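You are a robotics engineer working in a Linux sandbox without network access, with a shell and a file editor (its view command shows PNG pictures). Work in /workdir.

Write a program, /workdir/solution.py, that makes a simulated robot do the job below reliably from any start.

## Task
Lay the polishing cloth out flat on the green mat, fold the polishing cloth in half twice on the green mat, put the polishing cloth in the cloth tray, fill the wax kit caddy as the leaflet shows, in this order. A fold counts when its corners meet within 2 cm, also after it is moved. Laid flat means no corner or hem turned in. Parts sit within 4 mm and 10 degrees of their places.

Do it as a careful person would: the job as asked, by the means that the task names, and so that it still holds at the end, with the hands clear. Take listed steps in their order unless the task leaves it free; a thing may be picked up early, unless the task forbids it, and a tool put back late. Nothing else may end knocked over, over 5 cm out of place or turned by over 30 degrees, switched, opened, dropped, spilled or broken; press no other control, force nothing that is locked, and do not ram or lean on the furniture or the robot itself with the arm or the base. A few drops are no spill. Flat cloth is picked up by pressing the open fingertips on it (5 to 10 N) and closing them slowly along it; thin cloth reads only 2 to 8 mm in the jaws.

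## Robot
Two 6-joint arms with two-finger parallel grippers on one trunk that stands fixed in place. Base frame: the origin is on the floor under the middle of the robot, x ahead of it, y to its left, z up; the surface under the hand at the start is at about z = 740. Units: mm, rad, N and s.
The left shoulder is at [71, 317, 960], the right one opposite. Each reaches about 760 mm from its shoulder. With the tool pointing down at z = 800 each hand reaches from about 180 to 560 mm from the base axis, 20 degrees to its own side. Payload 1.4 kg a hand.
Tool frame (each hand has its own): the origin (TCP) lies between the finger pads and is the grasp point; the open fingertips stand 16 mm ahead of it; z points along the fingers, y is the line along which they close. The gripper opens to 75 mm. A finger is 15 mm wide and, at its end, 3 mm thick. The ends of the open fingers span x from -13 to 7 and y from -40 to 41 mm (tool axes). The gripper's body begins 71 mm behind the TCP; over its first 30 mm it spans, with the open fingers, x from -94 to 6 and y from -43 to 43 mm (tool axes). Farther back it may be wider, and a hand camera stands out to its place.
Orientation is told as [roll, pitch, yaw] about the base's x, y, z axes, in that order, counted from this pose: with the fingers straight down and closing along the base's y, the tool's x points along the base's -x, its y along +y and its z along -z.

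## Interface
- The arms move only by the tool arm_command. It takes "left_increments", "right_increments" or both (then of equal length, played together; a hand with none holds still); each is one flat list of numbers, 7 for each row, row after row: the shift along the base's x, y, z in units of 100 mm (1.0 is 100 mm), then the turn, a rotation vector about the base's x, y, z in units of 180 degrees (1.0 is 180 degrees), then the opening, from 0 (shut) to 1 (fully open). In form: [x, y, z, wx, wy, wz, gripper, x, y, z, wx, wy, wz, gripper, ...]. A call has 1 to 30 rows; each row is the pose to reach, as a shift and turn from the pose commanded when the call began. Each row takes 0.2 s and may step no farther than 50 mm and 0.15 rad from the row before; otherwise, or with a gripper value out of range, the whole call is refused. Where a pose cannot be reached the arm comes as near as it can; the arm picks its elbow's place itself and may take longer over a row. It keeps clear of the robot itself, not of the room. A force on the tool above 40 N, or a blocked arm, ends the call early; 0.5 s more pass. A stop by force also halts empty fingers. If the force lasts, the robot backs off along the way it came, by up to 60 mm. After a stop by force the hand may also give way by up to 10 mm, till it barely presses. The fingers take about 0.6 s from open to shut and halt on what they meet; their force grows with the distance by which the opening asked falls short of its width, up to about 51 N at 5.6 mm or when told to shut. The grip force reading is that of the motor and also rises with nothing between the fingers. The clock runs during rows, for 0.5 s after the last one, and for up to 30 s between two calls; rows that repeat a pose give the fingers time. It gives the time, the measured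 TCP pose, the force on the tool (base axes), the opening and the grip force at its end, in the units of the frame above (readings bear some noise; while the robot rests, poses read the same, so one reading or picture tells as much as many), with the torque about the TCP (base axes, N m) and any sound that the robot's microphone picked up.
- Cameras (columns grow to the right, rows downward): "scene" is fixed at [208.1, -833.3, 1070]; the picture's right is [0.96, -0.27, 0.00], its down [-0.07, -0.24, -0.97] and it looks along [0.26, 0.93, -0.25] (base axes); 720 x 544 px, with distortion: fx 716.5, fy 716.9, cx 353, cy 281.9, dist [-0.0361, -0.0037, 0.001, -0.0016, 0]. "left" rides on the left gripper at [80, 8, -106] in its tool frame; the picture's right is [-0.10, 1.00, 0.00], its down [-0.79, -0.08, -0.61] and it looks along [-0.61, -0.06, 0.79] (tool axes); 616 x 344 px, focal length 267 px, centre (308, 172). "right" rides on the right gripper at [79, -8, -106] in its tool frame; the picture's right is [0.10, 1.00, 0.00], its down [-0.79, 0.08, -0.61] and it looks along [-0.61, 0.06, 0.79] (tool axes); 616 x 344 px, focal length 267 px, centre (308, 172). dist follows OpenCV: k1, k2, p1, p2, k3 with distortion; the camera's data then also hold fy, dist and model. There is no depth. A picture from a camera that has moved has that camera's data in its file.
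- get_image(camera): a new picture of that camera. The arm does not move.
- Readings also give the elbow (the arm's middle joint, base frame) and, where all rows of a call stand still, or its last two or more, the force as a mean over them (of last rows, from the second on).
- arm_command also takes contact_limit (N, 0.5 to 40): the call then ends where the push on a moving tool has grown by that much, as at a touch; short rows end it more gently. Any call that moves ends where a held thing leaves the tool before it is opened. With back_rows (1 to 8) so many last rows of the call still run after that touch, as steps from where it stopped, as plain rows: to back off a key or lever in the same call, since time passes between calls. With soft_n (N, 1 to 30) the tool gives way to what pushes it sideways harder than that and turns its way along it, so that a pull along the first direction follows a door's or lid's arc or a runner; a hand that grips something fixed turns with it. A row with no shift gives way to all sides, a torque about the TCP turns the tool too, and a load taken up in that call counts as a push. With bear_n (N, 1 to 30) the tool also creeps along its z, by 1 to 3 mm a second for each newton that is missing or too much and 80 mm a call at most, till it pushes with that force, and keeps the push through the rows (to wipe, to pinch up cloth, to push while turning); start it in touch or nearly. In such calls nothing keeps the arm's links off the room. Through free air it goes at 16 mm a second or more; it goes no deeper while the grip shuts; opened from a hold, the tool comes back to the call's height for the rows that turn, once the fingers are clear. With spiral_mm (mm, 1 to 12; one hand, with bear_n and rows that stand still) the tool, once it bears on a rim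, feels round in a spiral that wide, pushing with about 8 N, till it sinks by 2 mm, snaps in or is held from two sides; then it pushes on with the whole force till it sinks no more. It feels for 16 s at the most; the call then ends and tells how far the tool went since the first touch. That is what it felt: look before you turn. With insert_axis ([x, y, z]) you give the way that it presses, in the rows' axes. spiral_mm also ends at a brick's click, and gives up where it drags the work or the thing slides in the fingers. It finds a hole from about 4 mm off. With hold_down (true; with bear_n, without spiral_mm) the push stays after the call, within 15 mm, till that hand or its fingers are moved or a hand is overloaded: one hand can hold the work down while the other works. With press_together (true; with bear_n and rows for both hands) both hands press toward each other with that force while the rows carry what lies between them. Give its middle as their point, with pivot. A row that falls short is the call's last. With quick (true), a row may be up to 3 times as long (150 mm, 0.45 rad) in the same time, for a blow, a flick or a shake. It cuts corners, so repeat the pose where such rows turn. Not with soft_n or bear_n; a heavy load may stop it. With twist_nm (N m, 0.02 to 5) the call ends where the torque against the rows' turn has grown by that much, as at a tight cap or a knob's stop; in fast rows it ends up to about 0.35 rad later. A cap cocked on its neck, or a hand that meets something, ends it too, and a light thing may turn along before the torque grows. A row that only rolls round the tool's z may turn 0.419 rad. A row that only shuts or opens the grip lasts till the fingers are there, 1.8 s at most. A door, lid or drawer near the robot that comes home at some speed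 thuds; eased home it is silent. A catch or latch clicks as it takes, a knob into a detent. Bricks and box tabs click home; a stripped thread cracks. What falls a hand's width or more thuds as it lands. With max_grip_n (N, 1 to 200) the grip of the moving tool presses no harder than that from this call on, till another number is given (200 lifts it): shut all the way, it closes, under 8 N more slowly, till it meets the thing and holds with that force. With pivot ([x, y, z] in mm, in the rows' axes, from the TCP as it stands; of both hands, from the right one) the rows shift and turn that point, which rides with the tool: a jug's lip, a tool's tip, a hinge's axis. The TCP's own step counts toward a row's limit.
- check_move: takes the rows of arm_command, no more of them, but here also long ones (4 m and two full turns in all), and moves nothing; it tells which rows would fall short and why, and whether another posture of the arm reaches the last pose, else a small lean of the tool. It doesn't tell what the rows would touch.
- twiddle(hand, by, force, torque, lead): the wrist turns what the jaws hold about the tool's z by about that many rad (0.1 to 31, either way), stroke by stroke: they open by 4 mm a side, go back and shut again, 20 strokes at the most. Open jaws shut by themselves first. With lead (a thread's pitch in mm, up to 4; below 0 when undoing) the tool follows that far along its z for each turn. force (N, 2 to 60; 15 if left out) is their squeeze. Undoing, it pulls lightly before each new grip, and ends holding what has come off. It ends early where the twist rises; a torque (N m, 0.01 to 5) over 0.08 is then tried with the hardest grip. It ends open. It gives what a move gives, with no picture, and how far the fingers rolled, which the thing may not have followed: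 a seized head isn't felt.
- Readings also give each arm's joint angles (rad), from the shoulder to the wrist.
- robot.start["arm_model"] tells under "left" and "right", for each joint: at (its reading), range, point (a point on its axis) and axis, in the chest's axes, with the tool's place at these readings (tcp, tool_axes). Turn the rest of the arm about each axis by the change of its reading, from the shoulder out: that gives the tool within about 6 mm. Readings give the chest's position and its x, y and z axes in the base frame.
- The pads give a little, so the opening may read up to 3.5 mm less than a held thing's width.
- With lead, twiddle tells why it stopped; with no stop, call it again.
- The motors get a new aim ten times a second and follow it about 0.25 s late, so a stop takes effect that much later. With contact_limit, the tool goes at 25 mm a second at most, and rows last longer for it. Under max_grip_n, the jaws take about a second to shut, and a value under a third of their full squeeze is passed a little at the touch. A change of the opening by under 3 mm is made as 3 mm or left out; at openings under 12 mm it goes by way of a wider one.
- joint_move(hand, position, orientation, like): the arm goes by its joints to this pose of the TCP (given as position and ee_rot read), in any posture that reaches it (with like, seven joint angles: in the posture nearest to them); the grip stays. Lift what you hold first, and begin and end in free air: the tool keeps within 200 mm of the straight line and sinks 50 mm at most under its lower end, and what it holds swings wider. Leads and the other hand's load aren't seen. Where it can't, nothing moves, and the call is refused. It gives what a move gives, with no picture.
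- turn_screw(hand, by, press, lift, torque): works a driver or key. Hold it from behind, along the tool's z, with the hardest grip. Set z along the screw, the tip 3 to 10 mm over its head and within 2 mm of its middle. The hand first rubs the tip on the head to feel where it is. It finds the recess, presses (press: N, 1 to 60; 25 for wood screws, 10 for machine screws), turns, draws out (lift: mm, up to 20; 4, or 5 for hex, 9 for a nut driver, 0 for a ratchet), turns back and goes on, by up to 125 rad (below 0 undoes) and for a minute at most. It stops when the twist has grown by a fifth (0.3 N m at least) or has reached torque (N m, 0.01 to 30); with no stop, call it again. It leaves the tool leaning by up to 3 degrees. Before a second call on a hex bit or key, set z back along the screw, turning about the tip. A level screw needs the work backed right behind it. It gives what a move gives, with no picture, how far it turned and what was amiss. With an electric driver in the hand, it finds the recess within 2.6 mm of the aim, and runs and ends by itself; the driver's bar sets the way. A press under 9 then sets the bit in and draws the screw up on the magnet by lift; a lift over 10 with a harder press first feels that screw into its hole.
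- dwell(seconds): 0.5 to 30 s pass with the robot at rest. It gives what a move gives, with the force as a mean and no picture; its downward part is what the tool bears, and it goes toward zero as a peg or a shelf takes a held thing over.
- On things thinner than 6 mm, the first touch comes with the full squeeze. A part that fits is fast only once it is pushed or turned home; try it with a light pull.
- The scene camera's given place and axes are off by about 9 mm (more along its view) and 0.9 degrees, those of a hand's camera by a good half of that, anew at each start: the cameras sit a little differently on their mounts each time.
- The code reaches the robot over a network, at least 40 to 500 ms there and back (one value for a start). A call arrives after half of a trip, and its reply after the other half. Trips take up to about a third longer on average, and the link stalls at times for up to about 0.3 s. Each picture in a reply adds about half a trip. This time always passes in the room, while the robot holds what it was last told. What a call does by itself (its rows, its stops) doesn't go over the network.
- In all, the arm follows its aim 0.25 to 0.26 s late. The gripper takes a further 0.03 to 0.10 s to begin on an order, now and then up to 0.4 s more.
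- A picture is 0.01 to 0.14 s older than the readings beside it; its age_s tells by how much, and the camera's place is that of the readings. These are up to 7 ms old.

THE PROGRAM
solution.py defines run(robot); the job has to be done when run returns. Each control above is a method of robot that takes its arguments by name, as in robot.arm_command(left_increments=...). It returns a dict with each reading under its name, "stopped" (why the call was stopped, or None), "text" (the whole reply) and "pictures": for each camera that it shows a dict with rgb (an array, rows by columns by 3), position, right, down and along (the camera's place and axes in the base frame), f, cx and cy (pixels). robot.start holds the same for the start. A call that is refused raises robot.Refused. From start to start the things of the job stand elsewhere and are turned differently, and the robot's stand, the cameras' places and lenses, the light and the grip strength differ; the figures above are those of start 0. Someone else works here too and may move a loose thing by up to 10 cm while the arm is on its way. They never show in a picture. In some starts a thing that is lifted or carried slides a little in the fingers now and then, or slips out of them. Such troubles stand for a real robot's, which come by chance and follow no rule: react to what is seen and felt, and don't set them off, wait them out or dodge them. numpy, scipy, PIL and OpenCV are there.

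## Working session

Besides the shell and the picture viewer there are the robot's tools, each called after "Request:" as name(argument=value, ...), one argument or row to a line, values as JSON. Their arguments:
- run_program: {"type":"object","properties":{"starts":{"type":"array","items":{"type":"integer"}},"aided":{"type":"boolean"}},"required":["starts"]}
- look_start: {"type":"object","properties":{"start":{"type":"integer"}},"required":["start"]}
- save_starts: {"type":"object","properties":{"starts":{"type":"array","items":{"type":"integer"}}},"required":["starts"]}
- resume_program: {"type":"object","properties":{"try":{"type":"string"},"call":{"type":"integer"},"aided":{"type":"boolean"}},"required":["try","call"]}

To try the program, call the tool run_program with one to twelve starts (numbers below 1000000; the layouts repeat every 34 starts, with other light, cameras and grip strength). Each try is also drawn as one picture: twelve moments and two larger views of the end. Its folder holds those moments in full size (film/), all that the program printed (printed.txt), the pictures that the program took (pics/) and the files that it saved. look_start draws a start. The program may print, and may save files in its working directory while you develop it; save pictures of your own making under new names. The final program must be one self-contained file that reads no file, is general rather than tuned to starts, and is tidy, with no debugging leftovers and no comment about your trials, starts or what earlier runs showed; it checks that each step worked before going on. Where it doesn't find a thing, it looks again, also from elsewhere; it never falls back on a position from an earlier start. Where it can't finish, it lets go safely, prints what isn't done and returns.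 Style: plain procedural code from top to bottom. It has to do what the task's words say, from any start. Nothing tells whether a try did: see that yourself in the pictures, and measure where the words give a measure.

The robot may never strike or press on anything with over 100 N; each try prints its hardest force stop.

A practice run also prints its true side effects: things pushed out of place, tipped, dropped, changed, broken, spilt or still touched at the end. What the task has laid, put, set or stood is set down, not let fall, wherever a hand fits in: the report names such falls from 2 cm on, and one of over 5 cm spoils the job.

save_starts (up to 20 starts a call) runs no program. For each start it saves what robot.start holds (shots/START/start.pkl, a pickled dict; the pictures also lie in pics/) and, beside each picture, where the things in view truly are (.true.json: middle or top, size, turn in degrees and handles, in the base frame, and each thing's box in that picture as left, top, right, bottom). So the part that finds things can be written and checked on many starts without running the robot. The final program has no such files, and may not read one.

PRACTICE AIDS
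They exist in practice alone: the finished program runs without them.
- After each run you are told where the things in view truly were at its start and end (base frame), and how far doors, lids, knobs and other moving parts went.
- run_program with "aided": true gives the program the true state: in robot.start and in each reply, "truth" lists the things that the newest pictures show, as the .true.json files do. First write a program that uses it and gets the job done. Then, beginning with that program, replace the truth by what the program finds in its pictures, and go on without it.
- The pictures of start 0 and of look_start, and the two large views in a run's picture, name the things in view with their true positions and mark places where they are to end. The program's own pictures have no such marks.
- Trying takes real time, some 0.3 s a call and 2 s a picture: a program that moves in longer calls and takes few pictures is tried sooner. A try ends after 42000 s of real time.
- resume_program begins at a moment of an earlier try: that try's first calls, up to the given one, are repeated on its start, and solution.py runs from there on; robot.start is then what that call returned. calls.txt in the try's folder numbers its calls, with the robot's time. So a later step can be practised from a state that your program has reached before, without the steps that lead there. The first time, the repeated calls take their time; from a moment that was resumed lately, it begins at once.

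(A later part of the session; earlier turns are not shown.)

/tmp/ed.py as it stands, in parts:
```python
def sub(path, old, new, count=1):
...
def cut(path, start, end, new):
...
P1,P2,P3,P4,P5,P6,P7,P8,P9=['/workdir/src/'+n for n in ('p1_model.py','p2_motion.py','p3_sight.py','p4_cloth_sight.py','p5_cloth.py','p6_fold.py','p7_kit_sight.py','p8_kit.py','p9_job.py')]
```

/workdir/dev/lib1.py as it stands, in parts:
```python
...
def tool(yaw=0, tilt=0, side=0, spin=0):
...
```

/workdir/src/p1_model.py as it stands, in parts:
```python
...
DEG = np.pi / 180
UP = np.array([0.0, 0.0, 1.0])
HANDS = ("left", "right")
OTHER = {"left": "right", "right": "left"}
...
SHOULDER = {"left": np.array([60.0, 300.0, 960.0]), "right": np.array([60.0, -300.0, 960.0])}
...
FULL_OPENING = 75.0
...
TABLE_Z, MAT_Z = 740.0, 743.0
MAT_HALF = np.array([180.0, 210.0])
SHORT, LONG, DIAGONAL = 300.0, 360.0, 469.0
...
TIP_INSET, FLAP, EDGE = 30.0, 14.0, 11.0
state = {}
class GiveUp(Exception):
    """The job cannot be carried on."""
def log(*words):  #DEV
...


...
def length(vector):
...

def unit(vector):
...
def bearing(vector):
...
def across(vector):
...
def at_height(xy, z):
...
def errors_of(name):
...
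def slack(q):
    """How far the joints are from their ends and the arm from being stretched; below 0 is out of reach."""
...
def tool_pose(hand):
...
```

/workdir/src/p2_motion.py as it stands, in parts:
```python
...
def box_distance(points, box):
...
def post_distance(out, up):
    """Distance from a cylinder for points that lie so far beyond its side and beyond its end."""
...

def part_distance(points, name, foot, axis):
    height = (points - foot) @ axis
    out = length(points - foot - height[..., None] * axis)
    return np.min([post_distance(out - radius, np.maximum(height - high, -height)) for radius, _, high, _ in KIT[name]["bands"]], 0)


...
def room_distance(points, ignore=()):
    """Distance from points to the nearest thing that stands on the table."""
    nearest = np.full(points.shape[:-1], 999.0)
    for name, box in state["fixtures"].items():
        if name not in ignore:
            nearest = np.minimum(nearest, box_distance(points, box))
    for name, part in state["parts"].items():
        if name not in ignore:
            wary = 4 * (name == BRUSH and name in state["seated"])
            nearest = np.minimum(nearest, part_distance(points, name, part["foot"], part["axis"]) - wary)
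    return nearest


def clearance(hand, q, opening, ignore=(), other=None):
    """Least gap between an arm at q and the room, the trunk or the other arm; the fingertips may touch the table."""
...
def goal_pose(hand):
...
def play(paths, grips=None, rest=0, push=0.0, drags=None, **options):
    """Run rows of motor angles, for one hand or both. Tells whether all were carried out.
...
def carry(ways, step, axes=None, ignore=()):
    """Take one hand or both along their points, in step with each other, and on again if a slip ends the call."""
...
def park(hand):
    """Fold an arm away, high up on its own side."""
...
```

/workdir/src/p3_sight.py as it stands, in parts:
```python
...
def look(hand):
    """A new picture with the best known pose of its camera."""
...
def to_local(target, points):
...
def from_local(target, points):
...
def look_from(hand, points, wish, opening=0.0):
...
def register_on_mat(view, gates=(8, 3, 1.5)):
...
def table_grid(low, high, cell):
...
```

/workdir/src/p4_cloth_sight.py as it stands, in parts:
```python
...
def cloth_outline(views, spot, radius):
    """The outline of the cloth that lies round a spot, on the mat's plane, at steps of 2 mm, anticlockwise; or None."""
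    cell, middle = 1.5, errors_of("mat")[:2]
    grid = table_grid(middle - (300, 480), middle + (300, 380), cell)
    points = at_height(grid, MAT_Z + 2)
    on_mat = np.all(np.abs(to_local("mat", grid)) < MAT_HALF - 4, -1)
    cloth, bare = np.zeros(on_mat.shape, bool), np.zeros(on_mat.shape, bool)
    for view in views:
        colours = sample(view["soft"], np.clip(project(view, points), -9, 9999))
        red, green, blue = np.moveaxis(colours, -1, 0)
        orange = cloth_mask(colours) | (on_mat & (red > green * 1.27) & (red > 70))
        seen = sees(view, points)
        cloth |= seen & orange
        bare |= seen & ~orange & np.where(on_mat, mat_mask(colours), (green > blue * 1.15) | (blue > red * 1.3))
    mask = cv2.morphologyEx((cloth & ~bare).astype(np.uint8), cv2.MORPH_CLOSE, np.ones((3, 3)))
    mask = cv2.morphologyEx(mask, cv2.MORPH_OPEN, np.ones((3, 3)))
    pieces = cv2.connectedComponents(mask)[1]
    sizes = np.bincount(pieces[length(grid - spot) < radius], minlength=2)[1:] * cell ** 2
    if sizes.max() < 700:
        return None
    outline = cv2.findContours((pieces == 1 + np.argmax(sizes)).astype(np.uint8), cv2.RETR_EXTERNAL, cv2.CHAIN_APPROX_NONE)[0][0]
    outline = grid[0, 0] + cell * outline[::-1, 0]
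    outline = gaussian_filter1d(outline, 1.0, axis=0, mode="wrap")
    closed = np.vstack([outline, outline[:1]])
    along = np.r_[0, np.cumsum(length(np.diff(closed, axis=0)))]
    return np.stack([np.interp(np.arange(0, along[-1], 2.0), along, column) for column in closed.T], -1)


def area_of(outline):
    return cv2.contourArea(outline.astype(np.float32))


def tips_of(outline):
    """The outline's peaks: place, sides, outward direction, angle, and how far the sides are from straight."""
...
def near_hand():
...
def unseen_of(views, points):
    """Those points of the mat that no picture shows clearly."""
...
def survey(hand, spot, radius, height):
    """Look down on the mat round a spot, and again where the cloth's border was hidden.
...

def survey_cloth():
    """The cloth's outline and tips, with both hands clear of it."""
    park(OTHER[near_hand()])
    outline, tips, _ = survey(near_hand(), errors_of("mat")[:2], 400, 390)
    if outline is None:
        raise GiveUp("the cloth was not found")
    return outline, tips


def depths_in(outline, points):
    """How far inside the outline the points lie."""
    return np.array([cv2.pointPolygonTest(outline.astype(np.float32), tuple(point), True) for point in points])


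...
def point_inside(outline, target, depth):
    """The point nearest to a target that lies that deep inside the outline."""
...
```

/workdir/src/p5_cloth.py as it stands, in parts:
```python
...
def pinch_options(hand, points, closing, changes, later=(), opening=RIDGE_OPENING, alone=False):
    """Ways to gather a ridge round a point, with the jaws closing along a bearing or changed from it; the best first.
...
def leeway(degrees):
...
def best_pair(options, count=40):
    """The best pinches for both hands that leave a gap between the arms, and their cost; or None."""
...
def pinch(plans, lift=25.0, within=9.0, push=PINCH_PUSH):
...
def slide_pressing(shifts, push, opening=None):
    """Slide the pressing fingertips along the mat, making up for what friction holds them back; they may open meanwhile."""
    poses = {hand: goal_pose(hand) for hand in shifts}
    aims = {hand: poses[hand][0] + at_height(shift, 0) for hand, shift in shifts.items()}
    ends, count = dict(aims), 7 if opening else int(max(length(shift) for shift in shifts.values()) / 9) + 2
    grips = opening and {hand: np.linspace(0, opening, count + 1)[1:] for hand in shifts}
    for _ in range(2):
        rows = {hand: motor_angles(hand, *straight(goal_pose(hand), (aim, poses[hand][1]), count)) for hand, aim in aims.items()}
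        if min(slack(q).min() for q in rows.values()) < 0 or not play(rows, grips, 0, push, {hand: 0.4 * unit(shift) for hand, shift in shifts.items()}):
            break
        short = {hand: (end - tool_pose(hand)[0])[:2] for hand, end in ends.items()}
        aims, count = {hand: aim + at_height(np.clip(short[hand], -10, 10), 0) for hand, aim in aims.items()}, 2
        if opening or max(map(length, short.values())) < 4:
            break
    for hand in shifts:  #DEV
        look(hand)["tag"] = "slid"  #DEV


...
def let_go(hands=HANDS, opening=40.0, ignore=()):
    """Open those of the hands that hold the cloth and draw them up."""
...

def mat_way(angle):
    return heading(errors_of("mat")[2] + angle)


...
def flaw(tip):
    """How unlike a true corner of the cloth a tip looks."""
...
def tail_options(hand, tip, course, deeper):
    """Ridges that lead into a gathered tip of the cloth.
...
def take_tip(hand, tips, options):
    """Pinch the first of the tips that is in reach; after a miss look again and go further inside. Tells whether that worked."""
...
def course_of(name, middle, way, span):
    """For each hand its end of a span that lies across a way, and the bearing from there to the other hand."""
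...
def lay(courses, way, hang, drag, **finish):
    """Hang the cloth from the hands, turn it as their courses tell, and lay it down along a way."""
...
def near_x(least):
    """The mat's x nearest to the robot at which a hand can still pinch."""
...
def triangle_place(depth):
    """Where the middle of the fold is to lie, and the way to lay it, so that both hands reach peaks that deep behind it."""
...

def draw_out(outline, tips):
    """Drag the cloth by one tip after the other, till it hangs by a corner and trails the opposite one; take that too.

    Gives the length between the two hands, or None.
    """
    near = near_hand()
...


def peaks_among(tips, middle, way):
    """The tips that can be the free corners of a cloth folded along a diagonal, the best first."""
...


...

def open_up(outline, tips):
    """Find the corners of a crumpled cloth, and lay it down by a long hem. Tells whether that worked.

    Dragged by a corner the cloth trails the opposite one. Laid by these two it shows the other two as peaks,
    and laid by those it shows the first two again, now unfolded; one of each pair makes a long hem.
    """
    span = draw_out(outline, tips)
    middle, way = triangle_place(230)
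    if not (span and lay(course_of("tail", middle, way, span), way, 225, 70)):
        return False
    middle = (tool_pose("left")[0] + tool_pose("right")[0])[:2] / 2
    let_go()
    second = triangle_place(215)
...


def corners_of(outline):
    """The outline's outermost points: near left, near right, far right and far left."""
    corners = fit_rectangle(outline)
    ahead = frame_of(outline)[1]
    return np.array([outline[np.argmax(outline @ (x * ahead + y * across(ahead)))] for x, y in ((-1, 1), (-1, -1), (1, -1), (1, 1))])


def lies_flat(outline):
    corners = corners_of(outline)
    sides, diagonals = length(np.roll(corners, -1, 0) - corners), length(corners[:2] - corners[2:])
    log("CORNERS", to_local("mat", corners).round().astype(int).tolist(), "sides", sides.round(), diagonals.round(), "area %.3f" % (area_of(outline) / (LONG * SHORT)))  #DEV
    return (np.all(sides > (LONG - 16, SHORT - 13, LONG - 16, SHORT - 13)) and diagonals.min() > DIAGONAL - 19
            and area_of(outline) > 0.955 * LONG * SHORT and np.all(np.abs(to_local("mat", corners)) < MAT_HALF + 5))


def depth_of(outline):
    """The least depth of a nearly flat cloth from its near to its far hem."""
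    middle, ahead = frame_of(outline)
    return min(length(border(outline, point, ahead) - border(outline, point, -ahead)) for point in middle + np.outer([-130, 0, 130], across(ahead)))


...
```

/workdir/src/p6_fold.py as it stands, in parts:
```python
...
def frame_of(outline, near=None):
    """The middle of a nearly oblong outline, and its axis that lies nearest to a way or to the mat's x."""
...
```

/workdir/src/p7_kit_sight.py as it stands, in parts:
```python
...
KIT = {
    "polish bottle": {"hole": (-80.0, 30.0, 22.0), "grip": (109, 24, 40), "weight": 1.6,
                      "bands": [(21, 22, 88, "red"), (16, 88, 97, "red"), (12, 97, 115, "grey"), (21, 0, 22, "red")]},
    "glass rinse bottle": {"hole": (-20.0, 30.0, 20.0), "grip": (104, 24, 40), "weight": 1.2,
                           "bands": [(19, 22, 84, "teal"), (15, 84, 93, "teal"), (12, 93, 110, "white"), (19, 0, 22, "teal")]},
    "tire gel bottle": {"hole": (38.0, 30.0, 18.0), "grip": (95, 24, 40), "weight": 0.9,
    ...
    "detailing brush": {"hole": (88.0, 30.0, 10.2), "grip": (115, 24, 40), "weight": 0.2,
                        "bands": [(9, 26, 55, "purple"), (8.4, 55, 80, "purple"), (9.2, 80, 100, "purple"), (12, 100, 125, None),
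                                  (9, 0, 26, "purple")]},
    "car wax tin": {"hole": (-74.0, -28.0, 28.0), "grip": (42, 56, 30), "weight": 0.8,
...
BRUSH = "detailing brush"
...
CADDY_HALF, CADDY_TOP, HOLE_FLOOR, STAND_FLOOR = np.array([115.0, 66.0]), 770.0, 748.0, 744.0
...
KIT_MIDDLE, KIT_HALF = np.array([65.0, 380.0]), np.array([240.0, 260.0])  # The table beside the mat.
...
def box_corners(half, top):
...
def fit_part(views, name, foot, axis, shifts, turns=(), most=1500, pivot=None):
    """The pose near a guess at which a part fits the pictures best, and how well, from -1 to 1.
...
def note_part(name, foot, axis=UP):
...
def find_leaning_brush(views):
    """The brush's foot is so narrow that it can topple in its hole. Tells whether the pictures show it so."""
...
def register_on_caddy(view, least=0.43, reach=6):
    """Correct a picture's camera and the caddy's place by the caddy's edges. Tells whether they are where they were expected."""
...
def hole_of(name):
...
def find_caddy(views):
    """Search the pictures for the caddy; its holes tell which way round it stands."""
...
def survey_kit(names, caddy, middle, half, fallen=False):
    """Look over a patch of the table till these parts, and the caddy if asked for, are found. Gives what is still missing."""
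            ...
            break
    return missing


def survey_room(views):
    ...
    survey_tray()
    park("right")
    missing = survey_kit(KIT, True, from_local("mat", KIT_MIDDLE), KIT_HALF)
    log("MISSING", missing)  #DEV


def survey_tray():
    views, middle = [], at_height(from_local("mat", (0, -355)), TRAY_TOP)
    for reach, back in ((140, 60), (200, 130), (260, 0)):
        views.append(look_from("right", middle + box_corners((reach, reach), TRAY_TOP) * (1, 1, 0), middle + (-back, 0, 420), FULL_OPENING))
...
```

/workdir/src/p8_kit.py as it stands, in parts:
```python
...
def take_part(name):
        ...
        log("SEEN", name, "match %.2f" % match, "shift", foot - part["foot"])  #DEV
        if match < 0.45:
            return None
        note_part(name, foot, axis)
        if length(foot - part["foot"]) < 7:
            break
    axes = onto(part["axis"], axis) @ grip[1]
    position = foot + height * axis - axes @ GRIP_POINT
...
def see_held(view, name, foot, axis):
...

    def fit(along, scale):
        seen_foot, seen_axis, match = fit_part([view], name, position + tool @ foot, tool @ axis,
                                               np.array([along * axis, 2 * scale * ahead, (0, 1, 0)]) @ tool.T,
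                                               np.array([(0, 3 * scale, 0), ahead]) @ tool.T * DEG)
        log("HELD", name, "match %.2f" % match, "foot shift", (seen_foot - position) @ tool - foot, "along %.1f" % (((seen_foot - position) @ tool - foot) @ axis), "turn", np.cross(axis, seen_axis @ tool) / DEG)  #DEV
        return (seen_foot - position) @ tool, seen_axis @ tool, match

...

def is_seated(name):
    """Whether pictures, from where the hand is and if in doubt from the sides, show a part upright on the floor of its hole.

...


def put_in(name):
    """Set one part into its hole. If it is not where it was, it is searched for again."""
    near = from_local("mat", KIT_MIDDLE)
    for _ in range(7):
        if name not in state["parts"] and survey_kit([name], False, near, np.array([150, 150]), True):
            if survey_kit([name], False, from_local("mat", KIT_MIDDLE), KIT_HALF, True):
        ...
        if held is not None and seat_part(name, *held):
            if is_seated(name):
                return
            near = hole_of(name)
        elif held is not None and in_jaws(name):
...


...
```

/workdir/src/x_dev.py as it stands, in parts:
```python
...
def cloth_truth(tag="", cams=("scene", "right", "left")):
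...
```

```bash
cd /workdir && grep -n "^def " src/p3_sight.py && sed -n '/^def viewpoint/,/^def mat_points/p' src/p3_sight.py | head -75; cat dev/t8.py dev/fake.py; cat dev/mk.sh
```

```text
3:def project(view, points):
8:def rays(view, pixels):
13:def on_plane(view, pixels, z):
18:def sample(image, pixels):
26:def free_pixels(hand, opening):
42:def sees(view, points):
49:def behind_arm(place, points, hand, q):
56:def look(hand):
79:def place_view(view):
88:def camera_slopes(view, target):
105:def learn(slopes, miss, noise):
112:def register(view, target, misfit, gates):
152:def place_target(target, pose, spread):
160:def to_local(target, points):
165:def from_local(target, points):
170:def learn_fingertips(hand, views):
207:def viewpoint(hand, points, wish, opening=0.0, ignore=(), steady=25.0):
240:def look_from(hand, points, wish, opening=0.0):
249:def mat_mask(soft):
254:def mat_points():
259:def mat_edge_pixels(view):
276:def register_on_mat(view, gates=(8, 3, 1.5)):
294:def table_grid(low, high, cell):
299:def locate_mat(views):
319:def cloth_mask(soft):
324:def calibrate():
def viewpoint(hand, points, wish, opening=0.0, ignore=(), steady=25.0):
    """A posture whose camera is near the wished place and shows the points."""
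    points = np.random.default_rng(0).permutation(points)[:64]
    tilt, side, spin, dx, dy, dz = combinations(np.array([-20, -8, 4, 16, 30, 45]) * DEG, np.arange(-30, 31, 15) * DEG,
                                                np.arange(-100, 101, 25) * DEG, [0, -45, -100, -170], [0, -50, 50], [0, -45, 45])
    outward = unit(at_height(wish - SHOULDER[hand], 0))
    places = wish + dx[:, None] * outward + dy[:, None] * np.cross(UP, outward) + dz[:, None] * UP
    axes = tool_turn(bearing(places - SHOULDER[hand]), tilt, side, spin)
    offset, camera_axes = camera_pose(hand, np.zeros(3), axes)
    f, centre, size = state["lens"][hand]
    room = np.minimum(cv2.distanceTransform(np.pad(free_pixels(hand, opening), 1), cv2.DIST_L2, 3), 12) / 12
    shown = np.zeros((len(places), len(points)), np.float32)
    for index, point in enumerate(points):
        local = np.einsum("ni,nij->nj", point - places, camera_axes)
        column, row = (np.clip(local[:, :2] / np.maximum(local[:, 2:], 1e-3) * f + centre, -1, size) + 1).astype(int).T
        shown[:, index] = room[row, column]
    if OTHER[hand] in state["holding"]:
        distinct, index = np.unique(places, axis=0, return_inverse=True)
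        shown *= ~np.array([behind_arm(place, points, OTHER[hand], state["goal"][OTHER[hand]]) for place in distinct])[index.ravel()]
    cost = 900 * (1 - shown.mean(1)) + length(places - wish)
    order = np.argsort(cost)[:3000]
    q = motor_angles(hand, (places - offset)[order], axes[order])
    cost = cost[order] + steady * np.abs(q - state["goal"][hand]).max(1)
    usable = np.nonzero(slack(q) > 0.01)[0]
    usable = usable[np.argsort(cost[usable])]
    for begin in range(0, len(usable), 60):
        batch = usable[begin:begin + 60]
        clear = (clearance(hand, q[batch], opening, tuple(ignore) + (() if OTHER[hand] in state["holding"] else ("arm",))) > 25) & (true_pose(hand, q[batch])[0][:, 2] > state.get("floor", 800))
        if clear.any():
            return q[batch[np.argmax(clear)]]
    return None


def look_from(hand, points, wish, opening=0.0):
    q = viewpoint(hand, points, np.asarray(wish, float), opening)
    if q is not None:
        travel(hand, q, opening)
    return look(hand)


# ---------------------------------------------------------------- the mat

def mat_mask(soft):
    red, green, blue = np.moveaxis(soft, -1, 0)
    return (green > red * 1.04) & (green > blue * 0.98) & (green > 35) & (green < 180) & (green < red * 1.7)


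def mat_points():
# dry run of the cloth steps with an ideal cloth
from fake import *
import multiprocessing as mp, traceback
def poly(c):
    c=np.array(list(c)+[c[0]],float)
    if cv2.contourArea(c.astype(np.float32),True)<0: c=c[::-1]
    return np.vstack([np.linspace(a,b,int(length(b-a)/2),endpoint=False) for a,b in zip(c,c[1:])])
def oblong(c,u,w,l): return poly([c+a*u*w/2+b*across(u)*l/2 for a,b in ((1,1),(1,-1),(-1,-1),(-1,1))])
cloth={}
def setup(lay,seed=0):
    fake_world(lay); params(int(os.environ['K']) if 'K' in os.environ else STARTS.index(lay) if lay in STARTS else 0); S.cloth_truth=lambda *a:None; lines=[]; S.log=lambda *w: lines.append(w)
    rng=np.random.default_rng(seed)
    S.cloth_outline=lambda v,*a: cloth['o']; S.edge_shift=lambda *a:0.0
    S.hem_trace=lambda v,o,tip,side: 1.0+(tip['xy'][1]<cloth['o'].mean(0)[1])*float(os.environ.get('RIGHT',0))
    orig=S.__dict__.setdefault('_lift',S.lift_and_lay); ostops=S.__dict__.setdefault('_stops',S.laying_stops)
    def stops(ends,axes,way,hang,drag,*a,**k):
        cloth.update(way=way,hang=hang); return ostops(ends,axes,way,hang,drag,*a,**k)
    def lift(st,axes):
        r=orig(st,axes); way,hang=cloth['way'],cloth['hang']; n=across(way); m=np.mean([goal_pose(h)[0][:2] for h in axes],0); d=rng.normal(0,NOISE,2)
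        if hang==425: cloth['o']=poly([m+30*way,m-280*way+70*n,m-435*way+d,m-300*way-70*n])
        elif hang==225: cloth['o']=poly([m+234*n,m-230*way+42*n+d,m-195*way+d,m-230*way-42*n+d,m-234*n])
        elif hang==215: cloth['o']=poly([m+234*n,m-214*way+94*n+d,m-140*way+d,m-214*way-94*n+d,m-234*n])
        elif hang==128: cloth['o']=oblong(m-55*way,way,150,358)
        elif hang==155: cloth['o']=oblong(m-70*way,way,180,150)
        else: cloth['o']=oblong(m-125*way,way,270,358)
        return r
    S.laying_stops=stops; S.lift_and_lay=lift
    return lines
NOISE=float(os.environ.get('NOISE',0))
def fmt(lines):
    out=''
    for w in lines:
        if w[0].startswith(('ACT f','ACT l','ACT b','ACT s')): out+='\n    '+str([np.round(x,1).tolist() if isinstance(x,(float,np.ndarray)) else np.round(x).tolist() if isinstance(x,list) and not isinstance(x[0],tuple) else '' if isinstance(x,dict) else x for x in w])
        elif w[0]=='PINCHED' and os.environ.get('P'): out+=' P'+str([(h[0],c,y,t) for h,_,c,y,t in w[1]])
        elif w[0]=='LAY': out+=' LAY'
        elif w[0]=='SURVEY' and w[3]>1: out+=' V%d'%w[3]
        elif w[0]=='shifts' and np.any(w[1]): out+=' sh'+str(np.array(w[1]).astype(int).tolist())
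        elif w[0]=='GAP' and w[1]<15: out+=' GAP%d'%w[1]
        elif w[0]=='BEYOND' and not out.endswith('BEYOND'): out+=' BEYOND'
    return out.replace("'",'').replace(', ',',')
def one(lay):
    lines=setup(lay,int(os.environ.get('SEED',0))+lay); m=errors_of('mat')[:2]; t=time.time(); res=[]
    only=os.environ.get('ONLY','open,far,pull,again,fold1,fold2,stow').split(',')
    def attempt(name,f):
        if name not in only: return
        try: r=f()
        except GiveUp as e: r='FAIL %s'%e
        except Exception: r=traceback.format_exc()
        try: let_go()
        except GiveUp as e: r='FAIL2 %s'%e; state['holding'].clear()
        if r!=True: res.append((name,r))
        survey_cloth()
    cloth['o']=poly(from_local('mat',[[-90,0],[0,90],[80,10],[10,-100]]))
    attempt('open',lambda:open_up(*survey_cloth()))
    u=mat_way(0); c=from_local('mat',(np.clip(nearest_hem()+160,-20,28),0))
    attempt('far',lambda:pull_taut(oblong(c-20*u,u,258,358)) or m[0]>400)
    attempt('pull',lambda:pull_taut(oblong(c+45*u,u,208,358)))
    cloth['o']=oblong(c+20*u,u,258,358)
    if 'fold1' in only:
        t0=time.time()
        try: place,way=strip_place()
        except GiveUp: return '%d %s NO PLACE'%(lay,m)
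        res.append('plan %.0fs'%(time.time()-t0))
    attempt('fold1',lambda:fold_lengthwise(oblong(c,u,298,356),place,way))
    attempt('fold2',lambda:fold_crosswise(cloth['o'],way))
    attempt('stow',lambda:stow(cloth['o']))
    return '%d %s %s sim %.0f cpu %.0f %s'%(lay,m,res,state['robot'].t,time.time()-t,fmt(lines))
if __name__=='__main__':
    with mp.Pool(2) as P:
        for r in P.imap(one,[int(a) for a in sys.argv[1:]]): print(r,flush=True)
# a kinematic stand-in for the robot: checks rows and lets plans be tried without the simulator
from load import *
class Refused(Exception): pass
class Fake:
    Refused=Refused
    def __init__(s,start):
        s.start=start; s.t=0; s.pose={h:chain(h,state['aim'][h])[2:] for h in HANDS}; s.w={h:75. for h in HANDS}; s.calls=0
    def reading(s):
        r={'stopped':None,'text':'','time_s':s.t}
        for h in HANDS:
            q=solve_chain(h,*s.pose[h]); sg=1 if h=='left' else -1
            assert not np.isnan(q).any()
            q=q-FRICTION_LAG*state['sense'][h]-yielding(h,state['goal'][h],state['push'][h])
            r[h+'_joint angles']=[-sg*q[0],q[1],0,q[2],q[3],sg*q[4]+np.pi/2,sg*q[5]]; r[h+'_grip_width']=max(s.w[h],float(os.environ.get('W',5))); r[h+'_force']=[0,0,0]
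        return r
    def arm_command(s,**k):
        for h in HANDS:
            if h+'_increments' in k:
                rows=np.reshape(k[h+'_increments'],(-1,7)); assert len(rows)<=30
                p0,R0=s.pose[h]; p,R=p0,R0
                for r in rows:
                    p2=p0+r[:3]*100; R2=spun(r[3:6]*np.pi)@R0
                    if length(p2-p)>50 or length(turn_between(R,R2))>0.15: raise Refused('step')
                    p,R=p2,R2
                s.pose[h]=(p,R); s.w[h]=rows[-1,6]*75; n=len(rows)
        s.t+=0.2*n+0.8; s.calls+=1
        return s.reading()
    def dwell(s,seconds): return s.reading()
    def get_image(s,camera): return {'pictures':{},'truth':[]}
def fake_world(lay,base='006_start3'):
    V=load(base)
    start=pickle.load(open(f'/workdir/shots/{lay}/start.pkl','rb'))
    start['truth']=[{'name':k,'centre':v} for k,v in LAYOUTS[lay].items() if k!='caddy yaw']
    state['holding']={}; state['load']={}; state['hints']={}; state['pictures']=[]; state['push']={h:np.zeros(3) for h in HANDS}; state['layout']=lay
    errors_of('mat')[:]=[*(np.array(LAYOUTS[lay]['cloth tray'])+(0,355)),0]
    for h,sg in (('left',1),('right',-1)):
        state['goal'][h]=state['aim'][h]=np.array([sg*0.75,-0.15,1.65,1.35,0,0]); state['sense'][h]=np.zeros(6)
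    state['robot']=Fake(start); state['reading']=state['robot'].reading(); state['parts']={}; state['fixtures']={}
    true_room(); state['floor']=870
    def look(hand):
        v={"hand":hand,"rgb":V[0]['rgb'],"q":read_angles(hand),"sense":read_sense(hand),"opening":jaw_width(hand),"other":read_angles(OTHER[hand]),"f":V[0]['f'],"centre":V[0]['centre'],'number':0}
        place_view(v); state['pictures'].append(v); return v
    S.look=look; S.register_on_mat=lambda *a:True
#!/bin/bash
cd /workdir; python3 dev/build.py solution.py src/p[1-8]*.py src/x_layouts.py src/x_dev.py "$@"; python3 -m py_compile solution.py
```

```bash
cd /workdir && sed -n '/^def look(/,/^def place_view/p;/^def calibrate/,$p' src/p3_sight.py; cat dev/load.py; grep -h "TRUTH\|ACT\|BITE\|PINCHED" runs/029_start*/log.txt | cut -c1-230 | head -40
```

```text
def look(hand):
    """A new picture with the best known pose of its camera."""
    picture = state["robot"].get_image(camera=hand)
    state["truth"] = picture.get("truth", [])  #DEV
    picture = picture["pictures"][hand]
    place, turned = state["mount"][hand]
    axes = given_axes(picture) @ turned.T
    q = solve_chain(hand, picture["position"] - axes @ place, axes)
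    view = {"hand": hand, "rgb": picture["rgb"], "q": read_angles(hand) if np.isnan(q).any() else q,
            "sense": read_sense(hand), "opening": jaw_width(hand), "other": read_angles(OTHER[hand]), "f": picture["f"],
            "centre": np.array([picture["cx"], picture["cy"]])}
    place_view(view)
    for old in state["pictures"]:  #DEV
        if "rgb" in old and sys.getrefcount(old) <= 3:  #DEV
            for key in ("shares", "soft", "free", "rgb"):  #DEV
                old.pop(key, 0)  #DEV
    state["pictures"].append(view)  #DEV
    view["number"], view["time"] = len(state["pictures"]), state["reading"]["time_s"]  #DEV
    view["sum"] = int(picture["rgb"].sum())  #DEV
    log("  picture", view["number"], hand, "MB", resource.getrusage(0).ru_maxrss // 1000, watched())  #DEV
    return view


def place_view(view):
def calibrate():
    """Find the mat and learn the errors of both arms from pictures of it. Gives the later ones of them."""
    state["floor"] = 930.0
    views = [look(hand) for hand in HANDS]
    for hand, x, y in (("right", 420, -150), ("left", 420, 150), ("right", 420, -500), ("left", 420, 500)):
        pose, share = locate_mat(views)
        log("mat", pose[:2], pose[2] / DEG, "share %.2f" % share)  #DEV
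        if share > 0.6:
            break
        spot = np.array([x, y, MAT_Z])
        views.append(look_from(hand, spot + 150 * np.array([[1, 1, 0], [1, -1, 0], [-1, 1, 0], [-1, -1, 0]]), spot + (-170, 0, 420), FULL_OPENING))
    else:
        pose, share = locate_mat(views)
        if share < 0.4:
            raise GiveUp("the green mat was not found")
    place_target("mat", pose, (25, 25, 4 * DEG))
    sharp = []
    for hand in sorted(HANDS, key=lambda name: length(SHOULDER[name][:2] - pose[:2])):
        sign = 1 if hand == "left" else -1
        if arms_gap(hand, state["goal"][hand], state["goal"][OTHER[hand]]) < 400:
            park(OTHER[hand])
        fitted, tips = 0, False
        for number, offset in enumerate(((-230, 60, 400), (-60, 200, 360), (-120, -120, 330), (-200, 160, 300), (-40, 40, 420),
                                         (-150, 250, 420), (-250, -60, 330), (-100, 100, 300))):
            views.append(look_from(hand, mat_points(), mat_points()[8] + np.array(offset) * (1, sign, 1), FULL_OPENING))
            fitted += register_on_mat(views[-1], (8, 3, 1.5) if fitted > 1 else (50, 25, 10, 4, 1.5))
            tips = tips or (number >= 3 and learn_fingertips(hand, views))
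            if fitted >= 4 and tips:
                sharp += views[-3:]
                break
        else:
            raise GiveUp("the %s camera could not be calibrated on the mat" % hand)
    log("mat", errors_of("mat")[:2], errors_of("mat")[2] / DEG)  #DEV
    return sharp

import sys,os,pickle,glob,time; sys.path.insert(0,'/workdir'); os.chdir('/tmp')
import solution as S
from solution import *
np.set_printoptions(precision=1,suppress=True,linewidth=200)
def load(path):
    d=pickle.load(open(path if path.startswith('/') else '/workdir/runs/'+path+'/views.pkl','rb'))
    state.clear(); state.update(d); state['pictures']=d['views']; state['t0']=time.time()
    state.setdefault('load',{}); state.setdefault('seated',[]); state.setdefault('hints',{})
    if any('rgb' not in v for v in d['views']):
        files=sorted(glob.glob('/workdir/runs/'+path+'/pics/*_[lr]*.png'),key=lambda f:int(os.path.basename(f).split('_')[0])); table={}
        for f in files:
            im=cv2.imread(f)[:,:,::-1]; table[int(im.sum())]=im
        for v in d['views']:
            if 'rgb' not in v: v['rgb']=np.ascontiguousarray(table.get(v['sum'],np.zeros((344,616,3),np.uint8)))
    for v in d['views']: v['soft']=cv2.GaussianBlur(v['rgb'].astype(np.float32),(0,0),0.8)+4
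    for v in d['views']:
        if 'free' not in v:
            v['free']=free_pixels(v['hand'],v['opening'])
            if 'other' in v:
                px=table_grid((0,0),v['free'].shape[::-1],1)
                v['free'][behind_arm(v['place'],v['place']+rays(v,px),OTHER[v['hand']],v['other'])]=0
    return d['views']
def show(ims,cols,name='m',scale=1):
    ims=[np.ascontiguousarray(i if i.ndim==3 else np.dstack([i]*3)).astype(np.uint8) for i in ims]
    H=max(i.shape[0] for i in ims); W=max(i.shape[1] for i in ims)
    ims=[np.pad(i,((0,H-i.shape[0]),(0,W-i.shape[1]),(0,0))) for i in ims]
    ims+=[ims[0]*0]*(-len(ims)%cols)
    im=np.vstack([np.hstack(ims[k:k+cols]) for k in range(0,len(ims),cols)])
    if scale!=1: im=cv2.resize(im,None,fx=scale,fy=scale,interpolation=cv2.INTER_AREA if scale<1 else cv2.INTER_CUBIC)
    cv2.imwrite(f'/workdir/view/{name}.png',im[:,:,::-1])
def label(im,text):
    im=np.ascontiguousarray(im.astype(np.uint8)); cv2.putText(im,str(text),(3,14),0,0.5,(0,0,0),3); cv2.putText(im,str(text),(3,14),0,0.5,(255,255,0),1); return im
def ortho(vs,cell=1.0,half=(230,280),z=MAT_Z+2):
    vs=vs if isinstance(vs,list) else [vs]
    m=errors_of('mat')
    x,y=np.meshgrid(np.arange(half[0],-half[0],-cell),np.arange(half[1],-half[1],-cell),indexing='ij')
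    P=at_height(np.stack([x+m[0],y+m[1]],-1),z)
    im=np.zeros(x.shape+(3,),np.uint8)
    for v in vs[::-1]:
        ok=sees(v,P); im[ok]=sample(v['rgb'],np.clip(project(v,P),-9,9999))[ok]
    def pix(xy): 
        xy=np.asarray(xy)[...,:2]; return np.stack([(half[1]-(xy[...,1]-m[1]))/cell,(half[0]-(xy[...,0]-m[0]))/cell],-1).round().astype(np.int32)
    return im,pix
def tp(p): return tuple(int(a) for a in p)
def mat_offset(run):
    import json,re
    s=int(run.split('start')[1].split('/')[0])%34
    T={0:(440,100),1:(490,-200),2:(340,150),3:(440,150),4:(390,-100),5:(390,100),6:(340,0),7:(440,150),8:(490,-100),9:(440,0),10:(440,50),11:(390,100),12:(440,-150),13:(390,150),14:(490,-100),15:(340,100),16:(340,100),17:(440,0),18:(390,0),19:(440,100),20:(490,-100),21:(490,-100),22:(440,250),23:(390,0),24:(440,150),25:(440,150),26:(440,-50),27:(490,0),28:(440,-150),29:(490,-100),30:(490,-100),31:(390,0),32:(390,-100),33:(390,-100)}
    c=np.array(T[s],float)
    return lambda xy: from_local('mat',np.asarray(xy,float)[...,:2]-c)
 425.4     7 ACT fold2 left 1.0536034717380534 [('l', 0, 39, -32, 'camera in 0.8 lean in -0.5'), ('r', 0, 39, 36, 'camera in 0.8 lean in 0.6'), ('f', 0, 39, 4, 'camera in 1.0 lean in 0.1')]
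 434.9    40 BITE left 13.249244933354303 aside -1.6080568091972747
 443.2    92 BITE left 6.632877206363219 aside -3.3950171028456797
 448.7   136 PINCHED [('left', 2.4, 0, 39, 4)]
 448.7   138 TRUTH hem [[167, -97, 8], [-33, 145, 3], [-32, 153, 1], [166, -92, 1]] open 0.49 top 27.0 sides [314.   8. 315.   9.] diag [320. 309.]
 461.7   201 PINCHED [('left', 4.2, 0, 39, -32)]
 461.7   204 TRUTH again [[165, -90, 7], [-33, 145, 3], [-31, 153, 1], [165, -89, 1]] open 0.49 top 25.0 sides [307.   8. 311.   6.] diag [312. 307.]
 463.6   220 TRUTH dragged [[166, -92, 9], [-31, 145, 3], [-31, 152, 1], [165, -89, 1]] open 0.46 top 43.0 sides [308.   7. 311.   9.] diag [314. 305.]
 468.1   256 ACT arch 1.25 28.5
 481.3   350 PINCHED [('right', 3.6, 0, 39, 36)]
 481.3   353 TRUTH rim [[164, -92, 8], [-31, 145, 3], [-31, 152, 1], [165, -90, 1]] open 0.46 top 43.0 sides [307.   7. 311.   7.] diag [312. 306.]
 481.3   353 ACT span 118.09257864650839
 481.3   357 ACT lay2 0.4347269310283616 [ 60.1 -60.1] -45.55833457768835
 487.7   399 TRUTH hanging [[-68, 158, 34], [-88, 169, 38], [-73, 174, 26], [-75, 170, 30]] open 0.07 top 211.0 sides [23. 20.  6. 14.] diag [19. 15.]
 495.3   461 TRUTH held [[4, 97, 1], [-16, 102, 6], [-7, 110, 4], [-5, 104, 3]] open 0.24 top 36.0 sides [21. 12.  6. 12.] diag [17. 12.]
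 508.6   532 TRUTH survey [[7, 96, 1], [-6, 101, 7], [-5, 110, 4], [-2, 104, 3]] open 0.27 top 21.0 sides [15. 10.  7. 12.] diag [19.  6.]
 508.6   532 TRUTH spread 18.681541692269406
 511.3   537 ACT even 24.0 [-0.2  0.8 -0.6]
 524.6   597 PINCHED [('right', 3.3, 0, 44, 24)]
 524.6   600 TRUTH taken [[7, 96, 1], [-5, 100, 7], [-4, 109, 4], [-2, 103, 3]] open 0.26 top 29.0 sides [14. 10.  6. 12.] diag [17.  6.]
 530.9   650 TRUTH drawn [[21, 87, 1], [15, 84, 7], [17, 94, 4], [17, 91, 3]] open 0.27 top 22.0 sides [ 9. 11.  3.  6.] diag [9. 8.]
 535.0   670 TRUTH clear [[21, 87, 1], [15, 84, 7], [17, 95, 4], [17, 91, 3]] open 0.27 top 16.0 sides [ 9. 12.  4.  6.] diag [9. 8.]
 535.0   670 TRUTH spread 11.575836902790225
 543.3   712 PINCHED [('right', 3.0, 0, 44, 24)]
 543.3   716 TRUTH taken [[21, 87, 1], [15, 84, 7], [17, 95, 4], [17, 91, 3]] open 0.27 top 16.0 sides [ 9. 12.  4.  6.] diag [9. 8.]
 546.6   747 TRUTH lifted [[110, -47, 1], [104, -45, 7], [110, -38, 4], [109, -41, 3]] open 0.23 top 83.0 sides [ 9. 10.  3.  6.] diag [9. 8.]
 551.6   793 TRUTH held [[102, -284, 2], [98, -282, 8], [106, -277, 6], [103, -278, 4]] open 0.26 top 20.0 sides [ 7. 10.  4.  6.] diag [9. 8.]
 554.9   819 TRUTH end [[102, -284, 2], [98, -282, 8], [106, -276, 6], [104, -278, 4]] open 0.27 top 19.0 sides [ 7. 10.  3.  7.] diag [10.  8.]
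 554.9   819 TRUTH spread 10.198039027185569
```

```bash
cd /workdir && cp -r src dev/old/src_before_job && cat /tmp/ed.py && cat > /tmp/e1.py <<'EOF'
exec(open('/tmp/ed.py').read())
# ---- p2: hollow tray
sub(P2,'''def part_distance(points, name, foot, axis):''','''def wall_distance(points, box):
    """Distance from points to the thin wall of a box that is open at the top."""
    centre, axes, half = box
    return post_distance(np.abs(box_distance(points, (centre, axes, (half - 2) * (1, 1, 99)))) - 2, points[..., 2] - centre[2] - half[2])


def part_distance(points, name, foot, axis):''')
sub(P2,'''nearest = np.minimum(nearest, box_distance(points, box))''','''nearest = np.minimum(nearest, wall_distance(points, box) if name == "tray" else box_distance(points, box))''')

# ---- p4
sub(P4,'''grid = table_grid(middle - (300, 480), middle + (300, 380), cell)''','''grid = table_grid(np.minimum(middle - (300, 480), spot - 200), middle + (300, 380), cell)''')
sub(P4,'''def area_of(outline):
    return cv2.contourArea(outline.astype(np.float32))
''','''def share_of(outline):
    """The area inside an outline, as a share of the flat cloth's."""
    return cv2.contourArea(outline.astype(np.float32)) / (LONG * SHORT)
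''')
cut(P4,'def survey_cloth():','def depths_in','''def survey_cloth_at_tray():
    """The outline of cloth that lies in or near the tray, or None; and the pictures."""
    centre, views = state["fixtures"]["tray"][0], []
    points = wanted = centre[:2] + table_grid((-140, -140), (141, 141), 40).reshape(-1, 2)
    for _ in range(3):
        views.append(look_from("right", at_height(wanted, MAT_Z), at_height(wanted.mean(0) - (20, 0), MAT_Z + 340), FULL_OPENING))
        register_on_mat(views[-1])
        wanted = unseen_of(views, points)
        if len(wanted) < 3:
            break
    state.setdefault("surveys", []).append([view["number"] for view in views])  #DEV
    cloth_truth("tray", ("right", "scene"))  #DEV
    log("SURVEY", len(state["surveys"]) - 1, "tray")  #DEV
    return cloth_outline(views, centre[:2], 200), views


def survey_cloth():
    """The cloth's outline and tips, with both hands clear of it."""
    state["floor"] = 870.0
    park(OTHER[near_hand()])
    outline, tips, _ = survey(near_hand(), errors_of("mat")[:2], 400, 390)
    if outline is None:
        outline = survey_cloth_at_tray()[0]
    if outline is None:
        raise GiveUp("the cloth was not found")
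    return outline, tips


''')

# ---- p5
sub(P5,'''        if min(slack(q).min() for q in rows.values()) < 0 or not play(rows, grips, 0, push, {hand: 0.4 * unit(shift) for hand, shift in shifts.items()}):
            break
''','''        free = np.cumprod(np.all([(slack(q) > 0) & (clearance(hand, q, 10.0, ("arm",)) > -2) for hand, q in rows.items()], 0)) > 0
        if not free.all():  #DEV
            log("CUT", free)  #DEV
        drags = {hand: 0.4 * unit(shift) for hand, shift in shifts.items()}
        if not (free.any() and play({hand: q[free] for hand, q in rows.items()}, grips, 0, push, drags) and free.all()):
            break
''')
sub(P5,'''def mat_way(angle):''','''def put_down():
    """Lower any cloth that the hands still hold onto the mat, and let go."""
    places = {hand: goal_pose(hand)[0] for hand in state["holding"] if state["grip"][hand] == 0}
    if any(place[2] > MAT_Z + 60 for place in places.values()):
        spots = {hand: from_local("mat", np.clip(to_local("mat", place), 40 - MAT_HALF, MAT_HALF - 40)) for hand, place in places.items()}
        carry({hand: [at_height(spot, places[hand][2]), at_height(spot, MAT_Z + 35)] for hand, spot in spots.items()}, 30)
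    let_go()


def mat_way(angle):''')
cut(P5,'def draw_out(outline, tips):','def peaks_among','''def fetch_back(outline):
    """Drag the cloth, from wherever it lies, to the middle of the mat; that also brings out other tips."""
    point, middle = point_inside(outline, outline.mean(0), 28), errors_of("mat")[:2]
    for hand in sorted(HANDS, key=lambda name: length(point - SHOULDER[name][:2])):
        plans = pinch_options(hand, point, 0.0, leeway(90))
        if plans:
            log("ACT fetch", hand)  #DEV
            park(OTHER[hand])
            if pinch({hand: plans[0]}):
                carry({hand: at_height([point, middle, middle + 70 * unit(middle - point)], MAT_Z + np.array([170, 170, 30]))}, 25)
            return


def diagonal_span(first, second):
    """How far apart hands that have pinched opposite corners at these points can hold them."""
    return min(length(first - second) + 20, DIAGONAL - 2 * TIP_INSET + 6)


def draw_out(outline, tips):
    """Drag the cloth by one tip after the other, till it hangs by a corner and trails the opposite one; take that too.

    Gives the length between the two hands, or None.
    """
    near = near_hand()
    far, side = OTHER[near], 1 if near == "left" else -1
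    tail = from_local("mat", (near_x(-115), -side * np.interp(side * errors_of("mat")[1], (0, 150), (135, 165))))
    way = unit(from_local("mat", (110, side * 195)) - tail)
    end = tail + 425 * way
    course = {"tail": (end, bearing(-way))}
    tips = sorted(tips, key=lambda tip: 40 * flaw(tip) - length(tip["xy"] - outline.mean(0)))
    for least in (420, 385, 385, 385):
        park(far)
        if not take_tip(near, tips, lambda tip, deeper: tail_options(near, tip, course, deeper)):
            fetch_back(survey_cloth()[0])
            return None
        if not lay({near: course}, way, 425, 45):
            return None
        held = tool_pose(near)[0][:2]
        tips = sorted(survey(far, tail + 60 * way, 150, 320)[1], key=lambda tip: 10 * flaw(tip) - length(tip["xy"] - held))
        log("TAIL", [int(length(tip["xy"] - held)) for tip in tips])  #DEV
        if tips and length(tips[0]["xy"] - held) > least:
            later = course_of("tail", *triangle_place(230), 410)[far]
            taken = take_tip(far, tips[:1], lambda tip, deeper: tail_options(far, tip, later, deeper))
            return diagonal_span(state["holding"][far]["point"], held) if taken else None
        let_go()
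    return None


def diagonal_pinches(tips):
    """Pinches for both hands at tips that lie as far apart as only opposite corners can; or None."""
    courses = course_of("tail", *triangle_place(230), 410)
    for ends in itertools.permutations(tips, 2):
        line = ends[0]["xy"] - ends[1]["xy"]
        if length(line) > 425 and line[1] > 250:
            pair = best_pair({hand: tail_options(hand, tip, courses[hand], 0.0) for hand, tip in zip(HANDS, ends)})
            if pair:
                return pair["plans"]
    return None


''')
sub(P5,'''def open_up(outline, tips):''','''def open_up(outline, tips, shortcut):''')
sub(P5,'''one of each pair makes a long hem.
    """
    span = draw_out(outline, tips)
''','''one of each pair makes a long hem.
    With shortcut, opposite corners that already show are taken as they lie.
    """
    plans = shortcut and diagonal_pinches(tips)
    state["detail"] = 0  #DEV
    log("ACT open", bool(plans))  #DEV
    span = (pinch(plans) and diagonal_span(plans["left"]["point"], plans["right"]["point"])) if plans else draw_out(outline, tips)
''')
cut(P5,'def corners_of(outline):','def depth_of','''def corners_of(outline):
    """The outline's outermost points: near left, near right, far right and far left."""
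    ahead = frame_of(outline)[1]
    return np.array([outline[np.argmax(outline @ (x * ahead + y * across(ahead)))] for x, y in ((-1, 1), (-1, -1), (1, -1), (1, 1))])


def lies_flat(outline, overhang):
    """Whether the outline has the whole cloth's size and four square corners, at most that far beyond the mat."""
    corners = corners_of(outline)
    sides, diagonals = length(np.roll(corners, -1, 0) - corners), length(corners[:2] - corners[2:])
    square = [tip["xy"] for tip in tips_of(outline) if tip["angle"] < 113 * DEG]
    log("CORNERS", to_local("mat", corners).round().astype(int).tolist(), "sides", sides.round(), diagonals.round(), "area %.3f" % share_of(outline), [int(tip["angle"] / DEG) for tip in tips_of(outline)])  #DEV
    return (np.all(sides > (LONG - 16, SHORT - 13, LONG - 16, SHORT - 13)) and diagonals.min() > DIAGONAL - 19 and share_of(outline) > 0.955
            and all(any(length(xy - corner) < 15 for xy in square) for corner in corners)
            and np.all(np.abs(to_local("mat", corners)) < MAT_HALF + overhang))


''')

# ---- p7 / p8: brush
sub(P7,'''"bands": [(9, 26, 55, "purple"), (8.4, 55, 80, "purple"), (9.2, 80, 100, "purple"), (12, 100, 125, None),
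                                  (9, 0, 26, "purple")]},''','''"bands": [(9, 26, 55, "purple"), (8.6, 55, 67, "purple"), (8.1, 67, 78, "purple"), (9.1, 78, 100, "purple"),
                                  (8.9, 100, 106, None), (10.2, 106, 112, None), (11.4, 112, 119, None), (12.6, 119, 125, None),
                                  (8.2, 0, 26, "purple")]},''')
sub(P8,'''        if match < 0.45:
            return None
        note_part(name, foot, axis)
''','''        if match < 0.45:
            if name != BRUSH or length(part["foot"][:2] - hole_of(name)) > 15:
                return None
            foot, axis = part["foot"], part["axis"]  # In its hole the brush has just been seen better from the sides.
        note_part(name, foot, axis)
''')
sub(P8,'''    def fit(along, scale):
        seen_foot, seen_axis, match = fit_part([view], name, position + tool @ foot, tool @ axis,
                                               np.array([along * axis, 2 * scale * ahead, (0, 1, 0)]) @ tool.T,
                                               np.array([(0, 3 * scale, 0), ahead]) @ tool.T * DEG)
''','''    def fit(along, scale):
        swing = 0.05 if name == BRUSH and scale == 1 else scale  # The brush is too light to swing in the fingers.
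        seen_foot, seen_axis, match = fit_part([view], name, position + tool @ foot, tool @ axis,
                                               np.array([along * axis, 2 * swing * ahead, (0, 1, 0)]) @ tool.T,
                                               np.array([(0, 3 * swing, 0), ahead]) @ tool.T * DEG)
''')
cut(P8,'def is_seated(name):','def put_in','''def is_seated(name, within):
    """Whether pictures, from where the hand is and if in doubt from the sides, show a part upright on the floor of its hole.

    The brush has room to stand off the middle or to topple, so it takes two pictures, and its place is noted if it does so.
    """
    views = []
    for wish in (None, (-190, 0, 280), (-60, 190, 280), (-60, -190, 280)):
        floor = at_height(hole_of(name), HOLE_FLOOR)
        state["floor"] = 930.0
        view = look("left") if wish is None else look_from("left", floor + box_corners((50, 50), 850) - TABLE_Z * UP, floor + wish, FULL_OPENING)
        if not (register_on_caddy(view) or (find_caddy([view]) if wish else name != BRUSH)):
            continue
        floor, views = at_height(hole_of(name), HOLE_FLOOR), views[-1:] + [view]
        if name == BRUSH and len(views) < 2:
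            continue
        for shown in [views] if name == BRUSH or len(views) < 2 else [views, [view]]:
            foot, _, match = fit_part(shown, name, floor, UP, np.diag([1.5, 1.5, 6.0]))
            log("SEATED", name, "match %.2f" % match, "off", foot - floor)  #DEV
            upright = match > 0.45 and abs(foot[2] - floor[2]) < 7
            if upright and length(foot[:2] - floor[:2]) < within:
                return True
        if name == BRUSH and find_leaning_brush(views):
            break
        if name == BRUSH and upright:
            note_part(name, at_height(foot, HOLE_FLOOR))
            break
    else:
        del state["parts"][name]
    state["seated"].remove(name)
    return False


''')
sub(P8,'''    for _ in range(7):
        if name not in state["parts"]''','''    for number in range(8):
        if name not in state["parts"]''')
sub(P8,'''            if is_seated(name):
                return
''','''            if is_seated(name, 6.0 if name != BRUSH else 3.3 if number < 4 else 4.0):
                return
''')
sub(P8,'''    park("right")
    for name in KIT:
        put_in(name)
    if not is_seated(BRUSH):
        put_in(BRUSH)''','''    park("right")
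    if "caddy" in survey_kit(KIT, True, from_local("mat", KIT_MIDDLE), KIT_HALF) and "caddy" not in state["fixtures"]:
        raise GiveUp("the caddy was not found")
    for name in KIT:
        put_in(name)
    if not is_seated(BRUSH, 4.0):
        put_in(BRUSH)
''')
sub(P7,'''    missing = survey_kit(KIT, True, from_local("mat", KIT_MIDDLE), KIT_HALF)
    log("MISSING", missing)  #DEV
''','''    survey_kit(KIT, True, from_local("mat", KIT_MIDDLE), KIT_HALF)
''')
sub(P7,'''            break
    return missing
''','''            break
    log("MISSING", missing)  #DEV
    return missing
''')
EOF
python3 /tmp/e1.py && grep -n "area_of" src/*.py dev/v1[2-7].py | cut -c1-120
```

```text
def sub(path, old, new, count=1):
    s=open(path).read(); assert old in s, (path, old[:70]); open(path,'w').write(s.replace(old,new,count))
def cut(path, start, end, new):
    s=open(path).read(); i=s.index(start); j=len(s) if end is None else s.index(end,i+1); open(path,'w').write(s[:i]+new+s[j:])
P1,P2,P3,P4,P5,P6,P7,P8,P9=['/workdir/src/'+n for n in ('p1_model.py','p2_motion.py','p3_sight.py','p4_cloth_sight.py','p5_cloth.py','p6_fold.py','p7_kit_sight.py','p8_kit.py','p9_job.py')]
```

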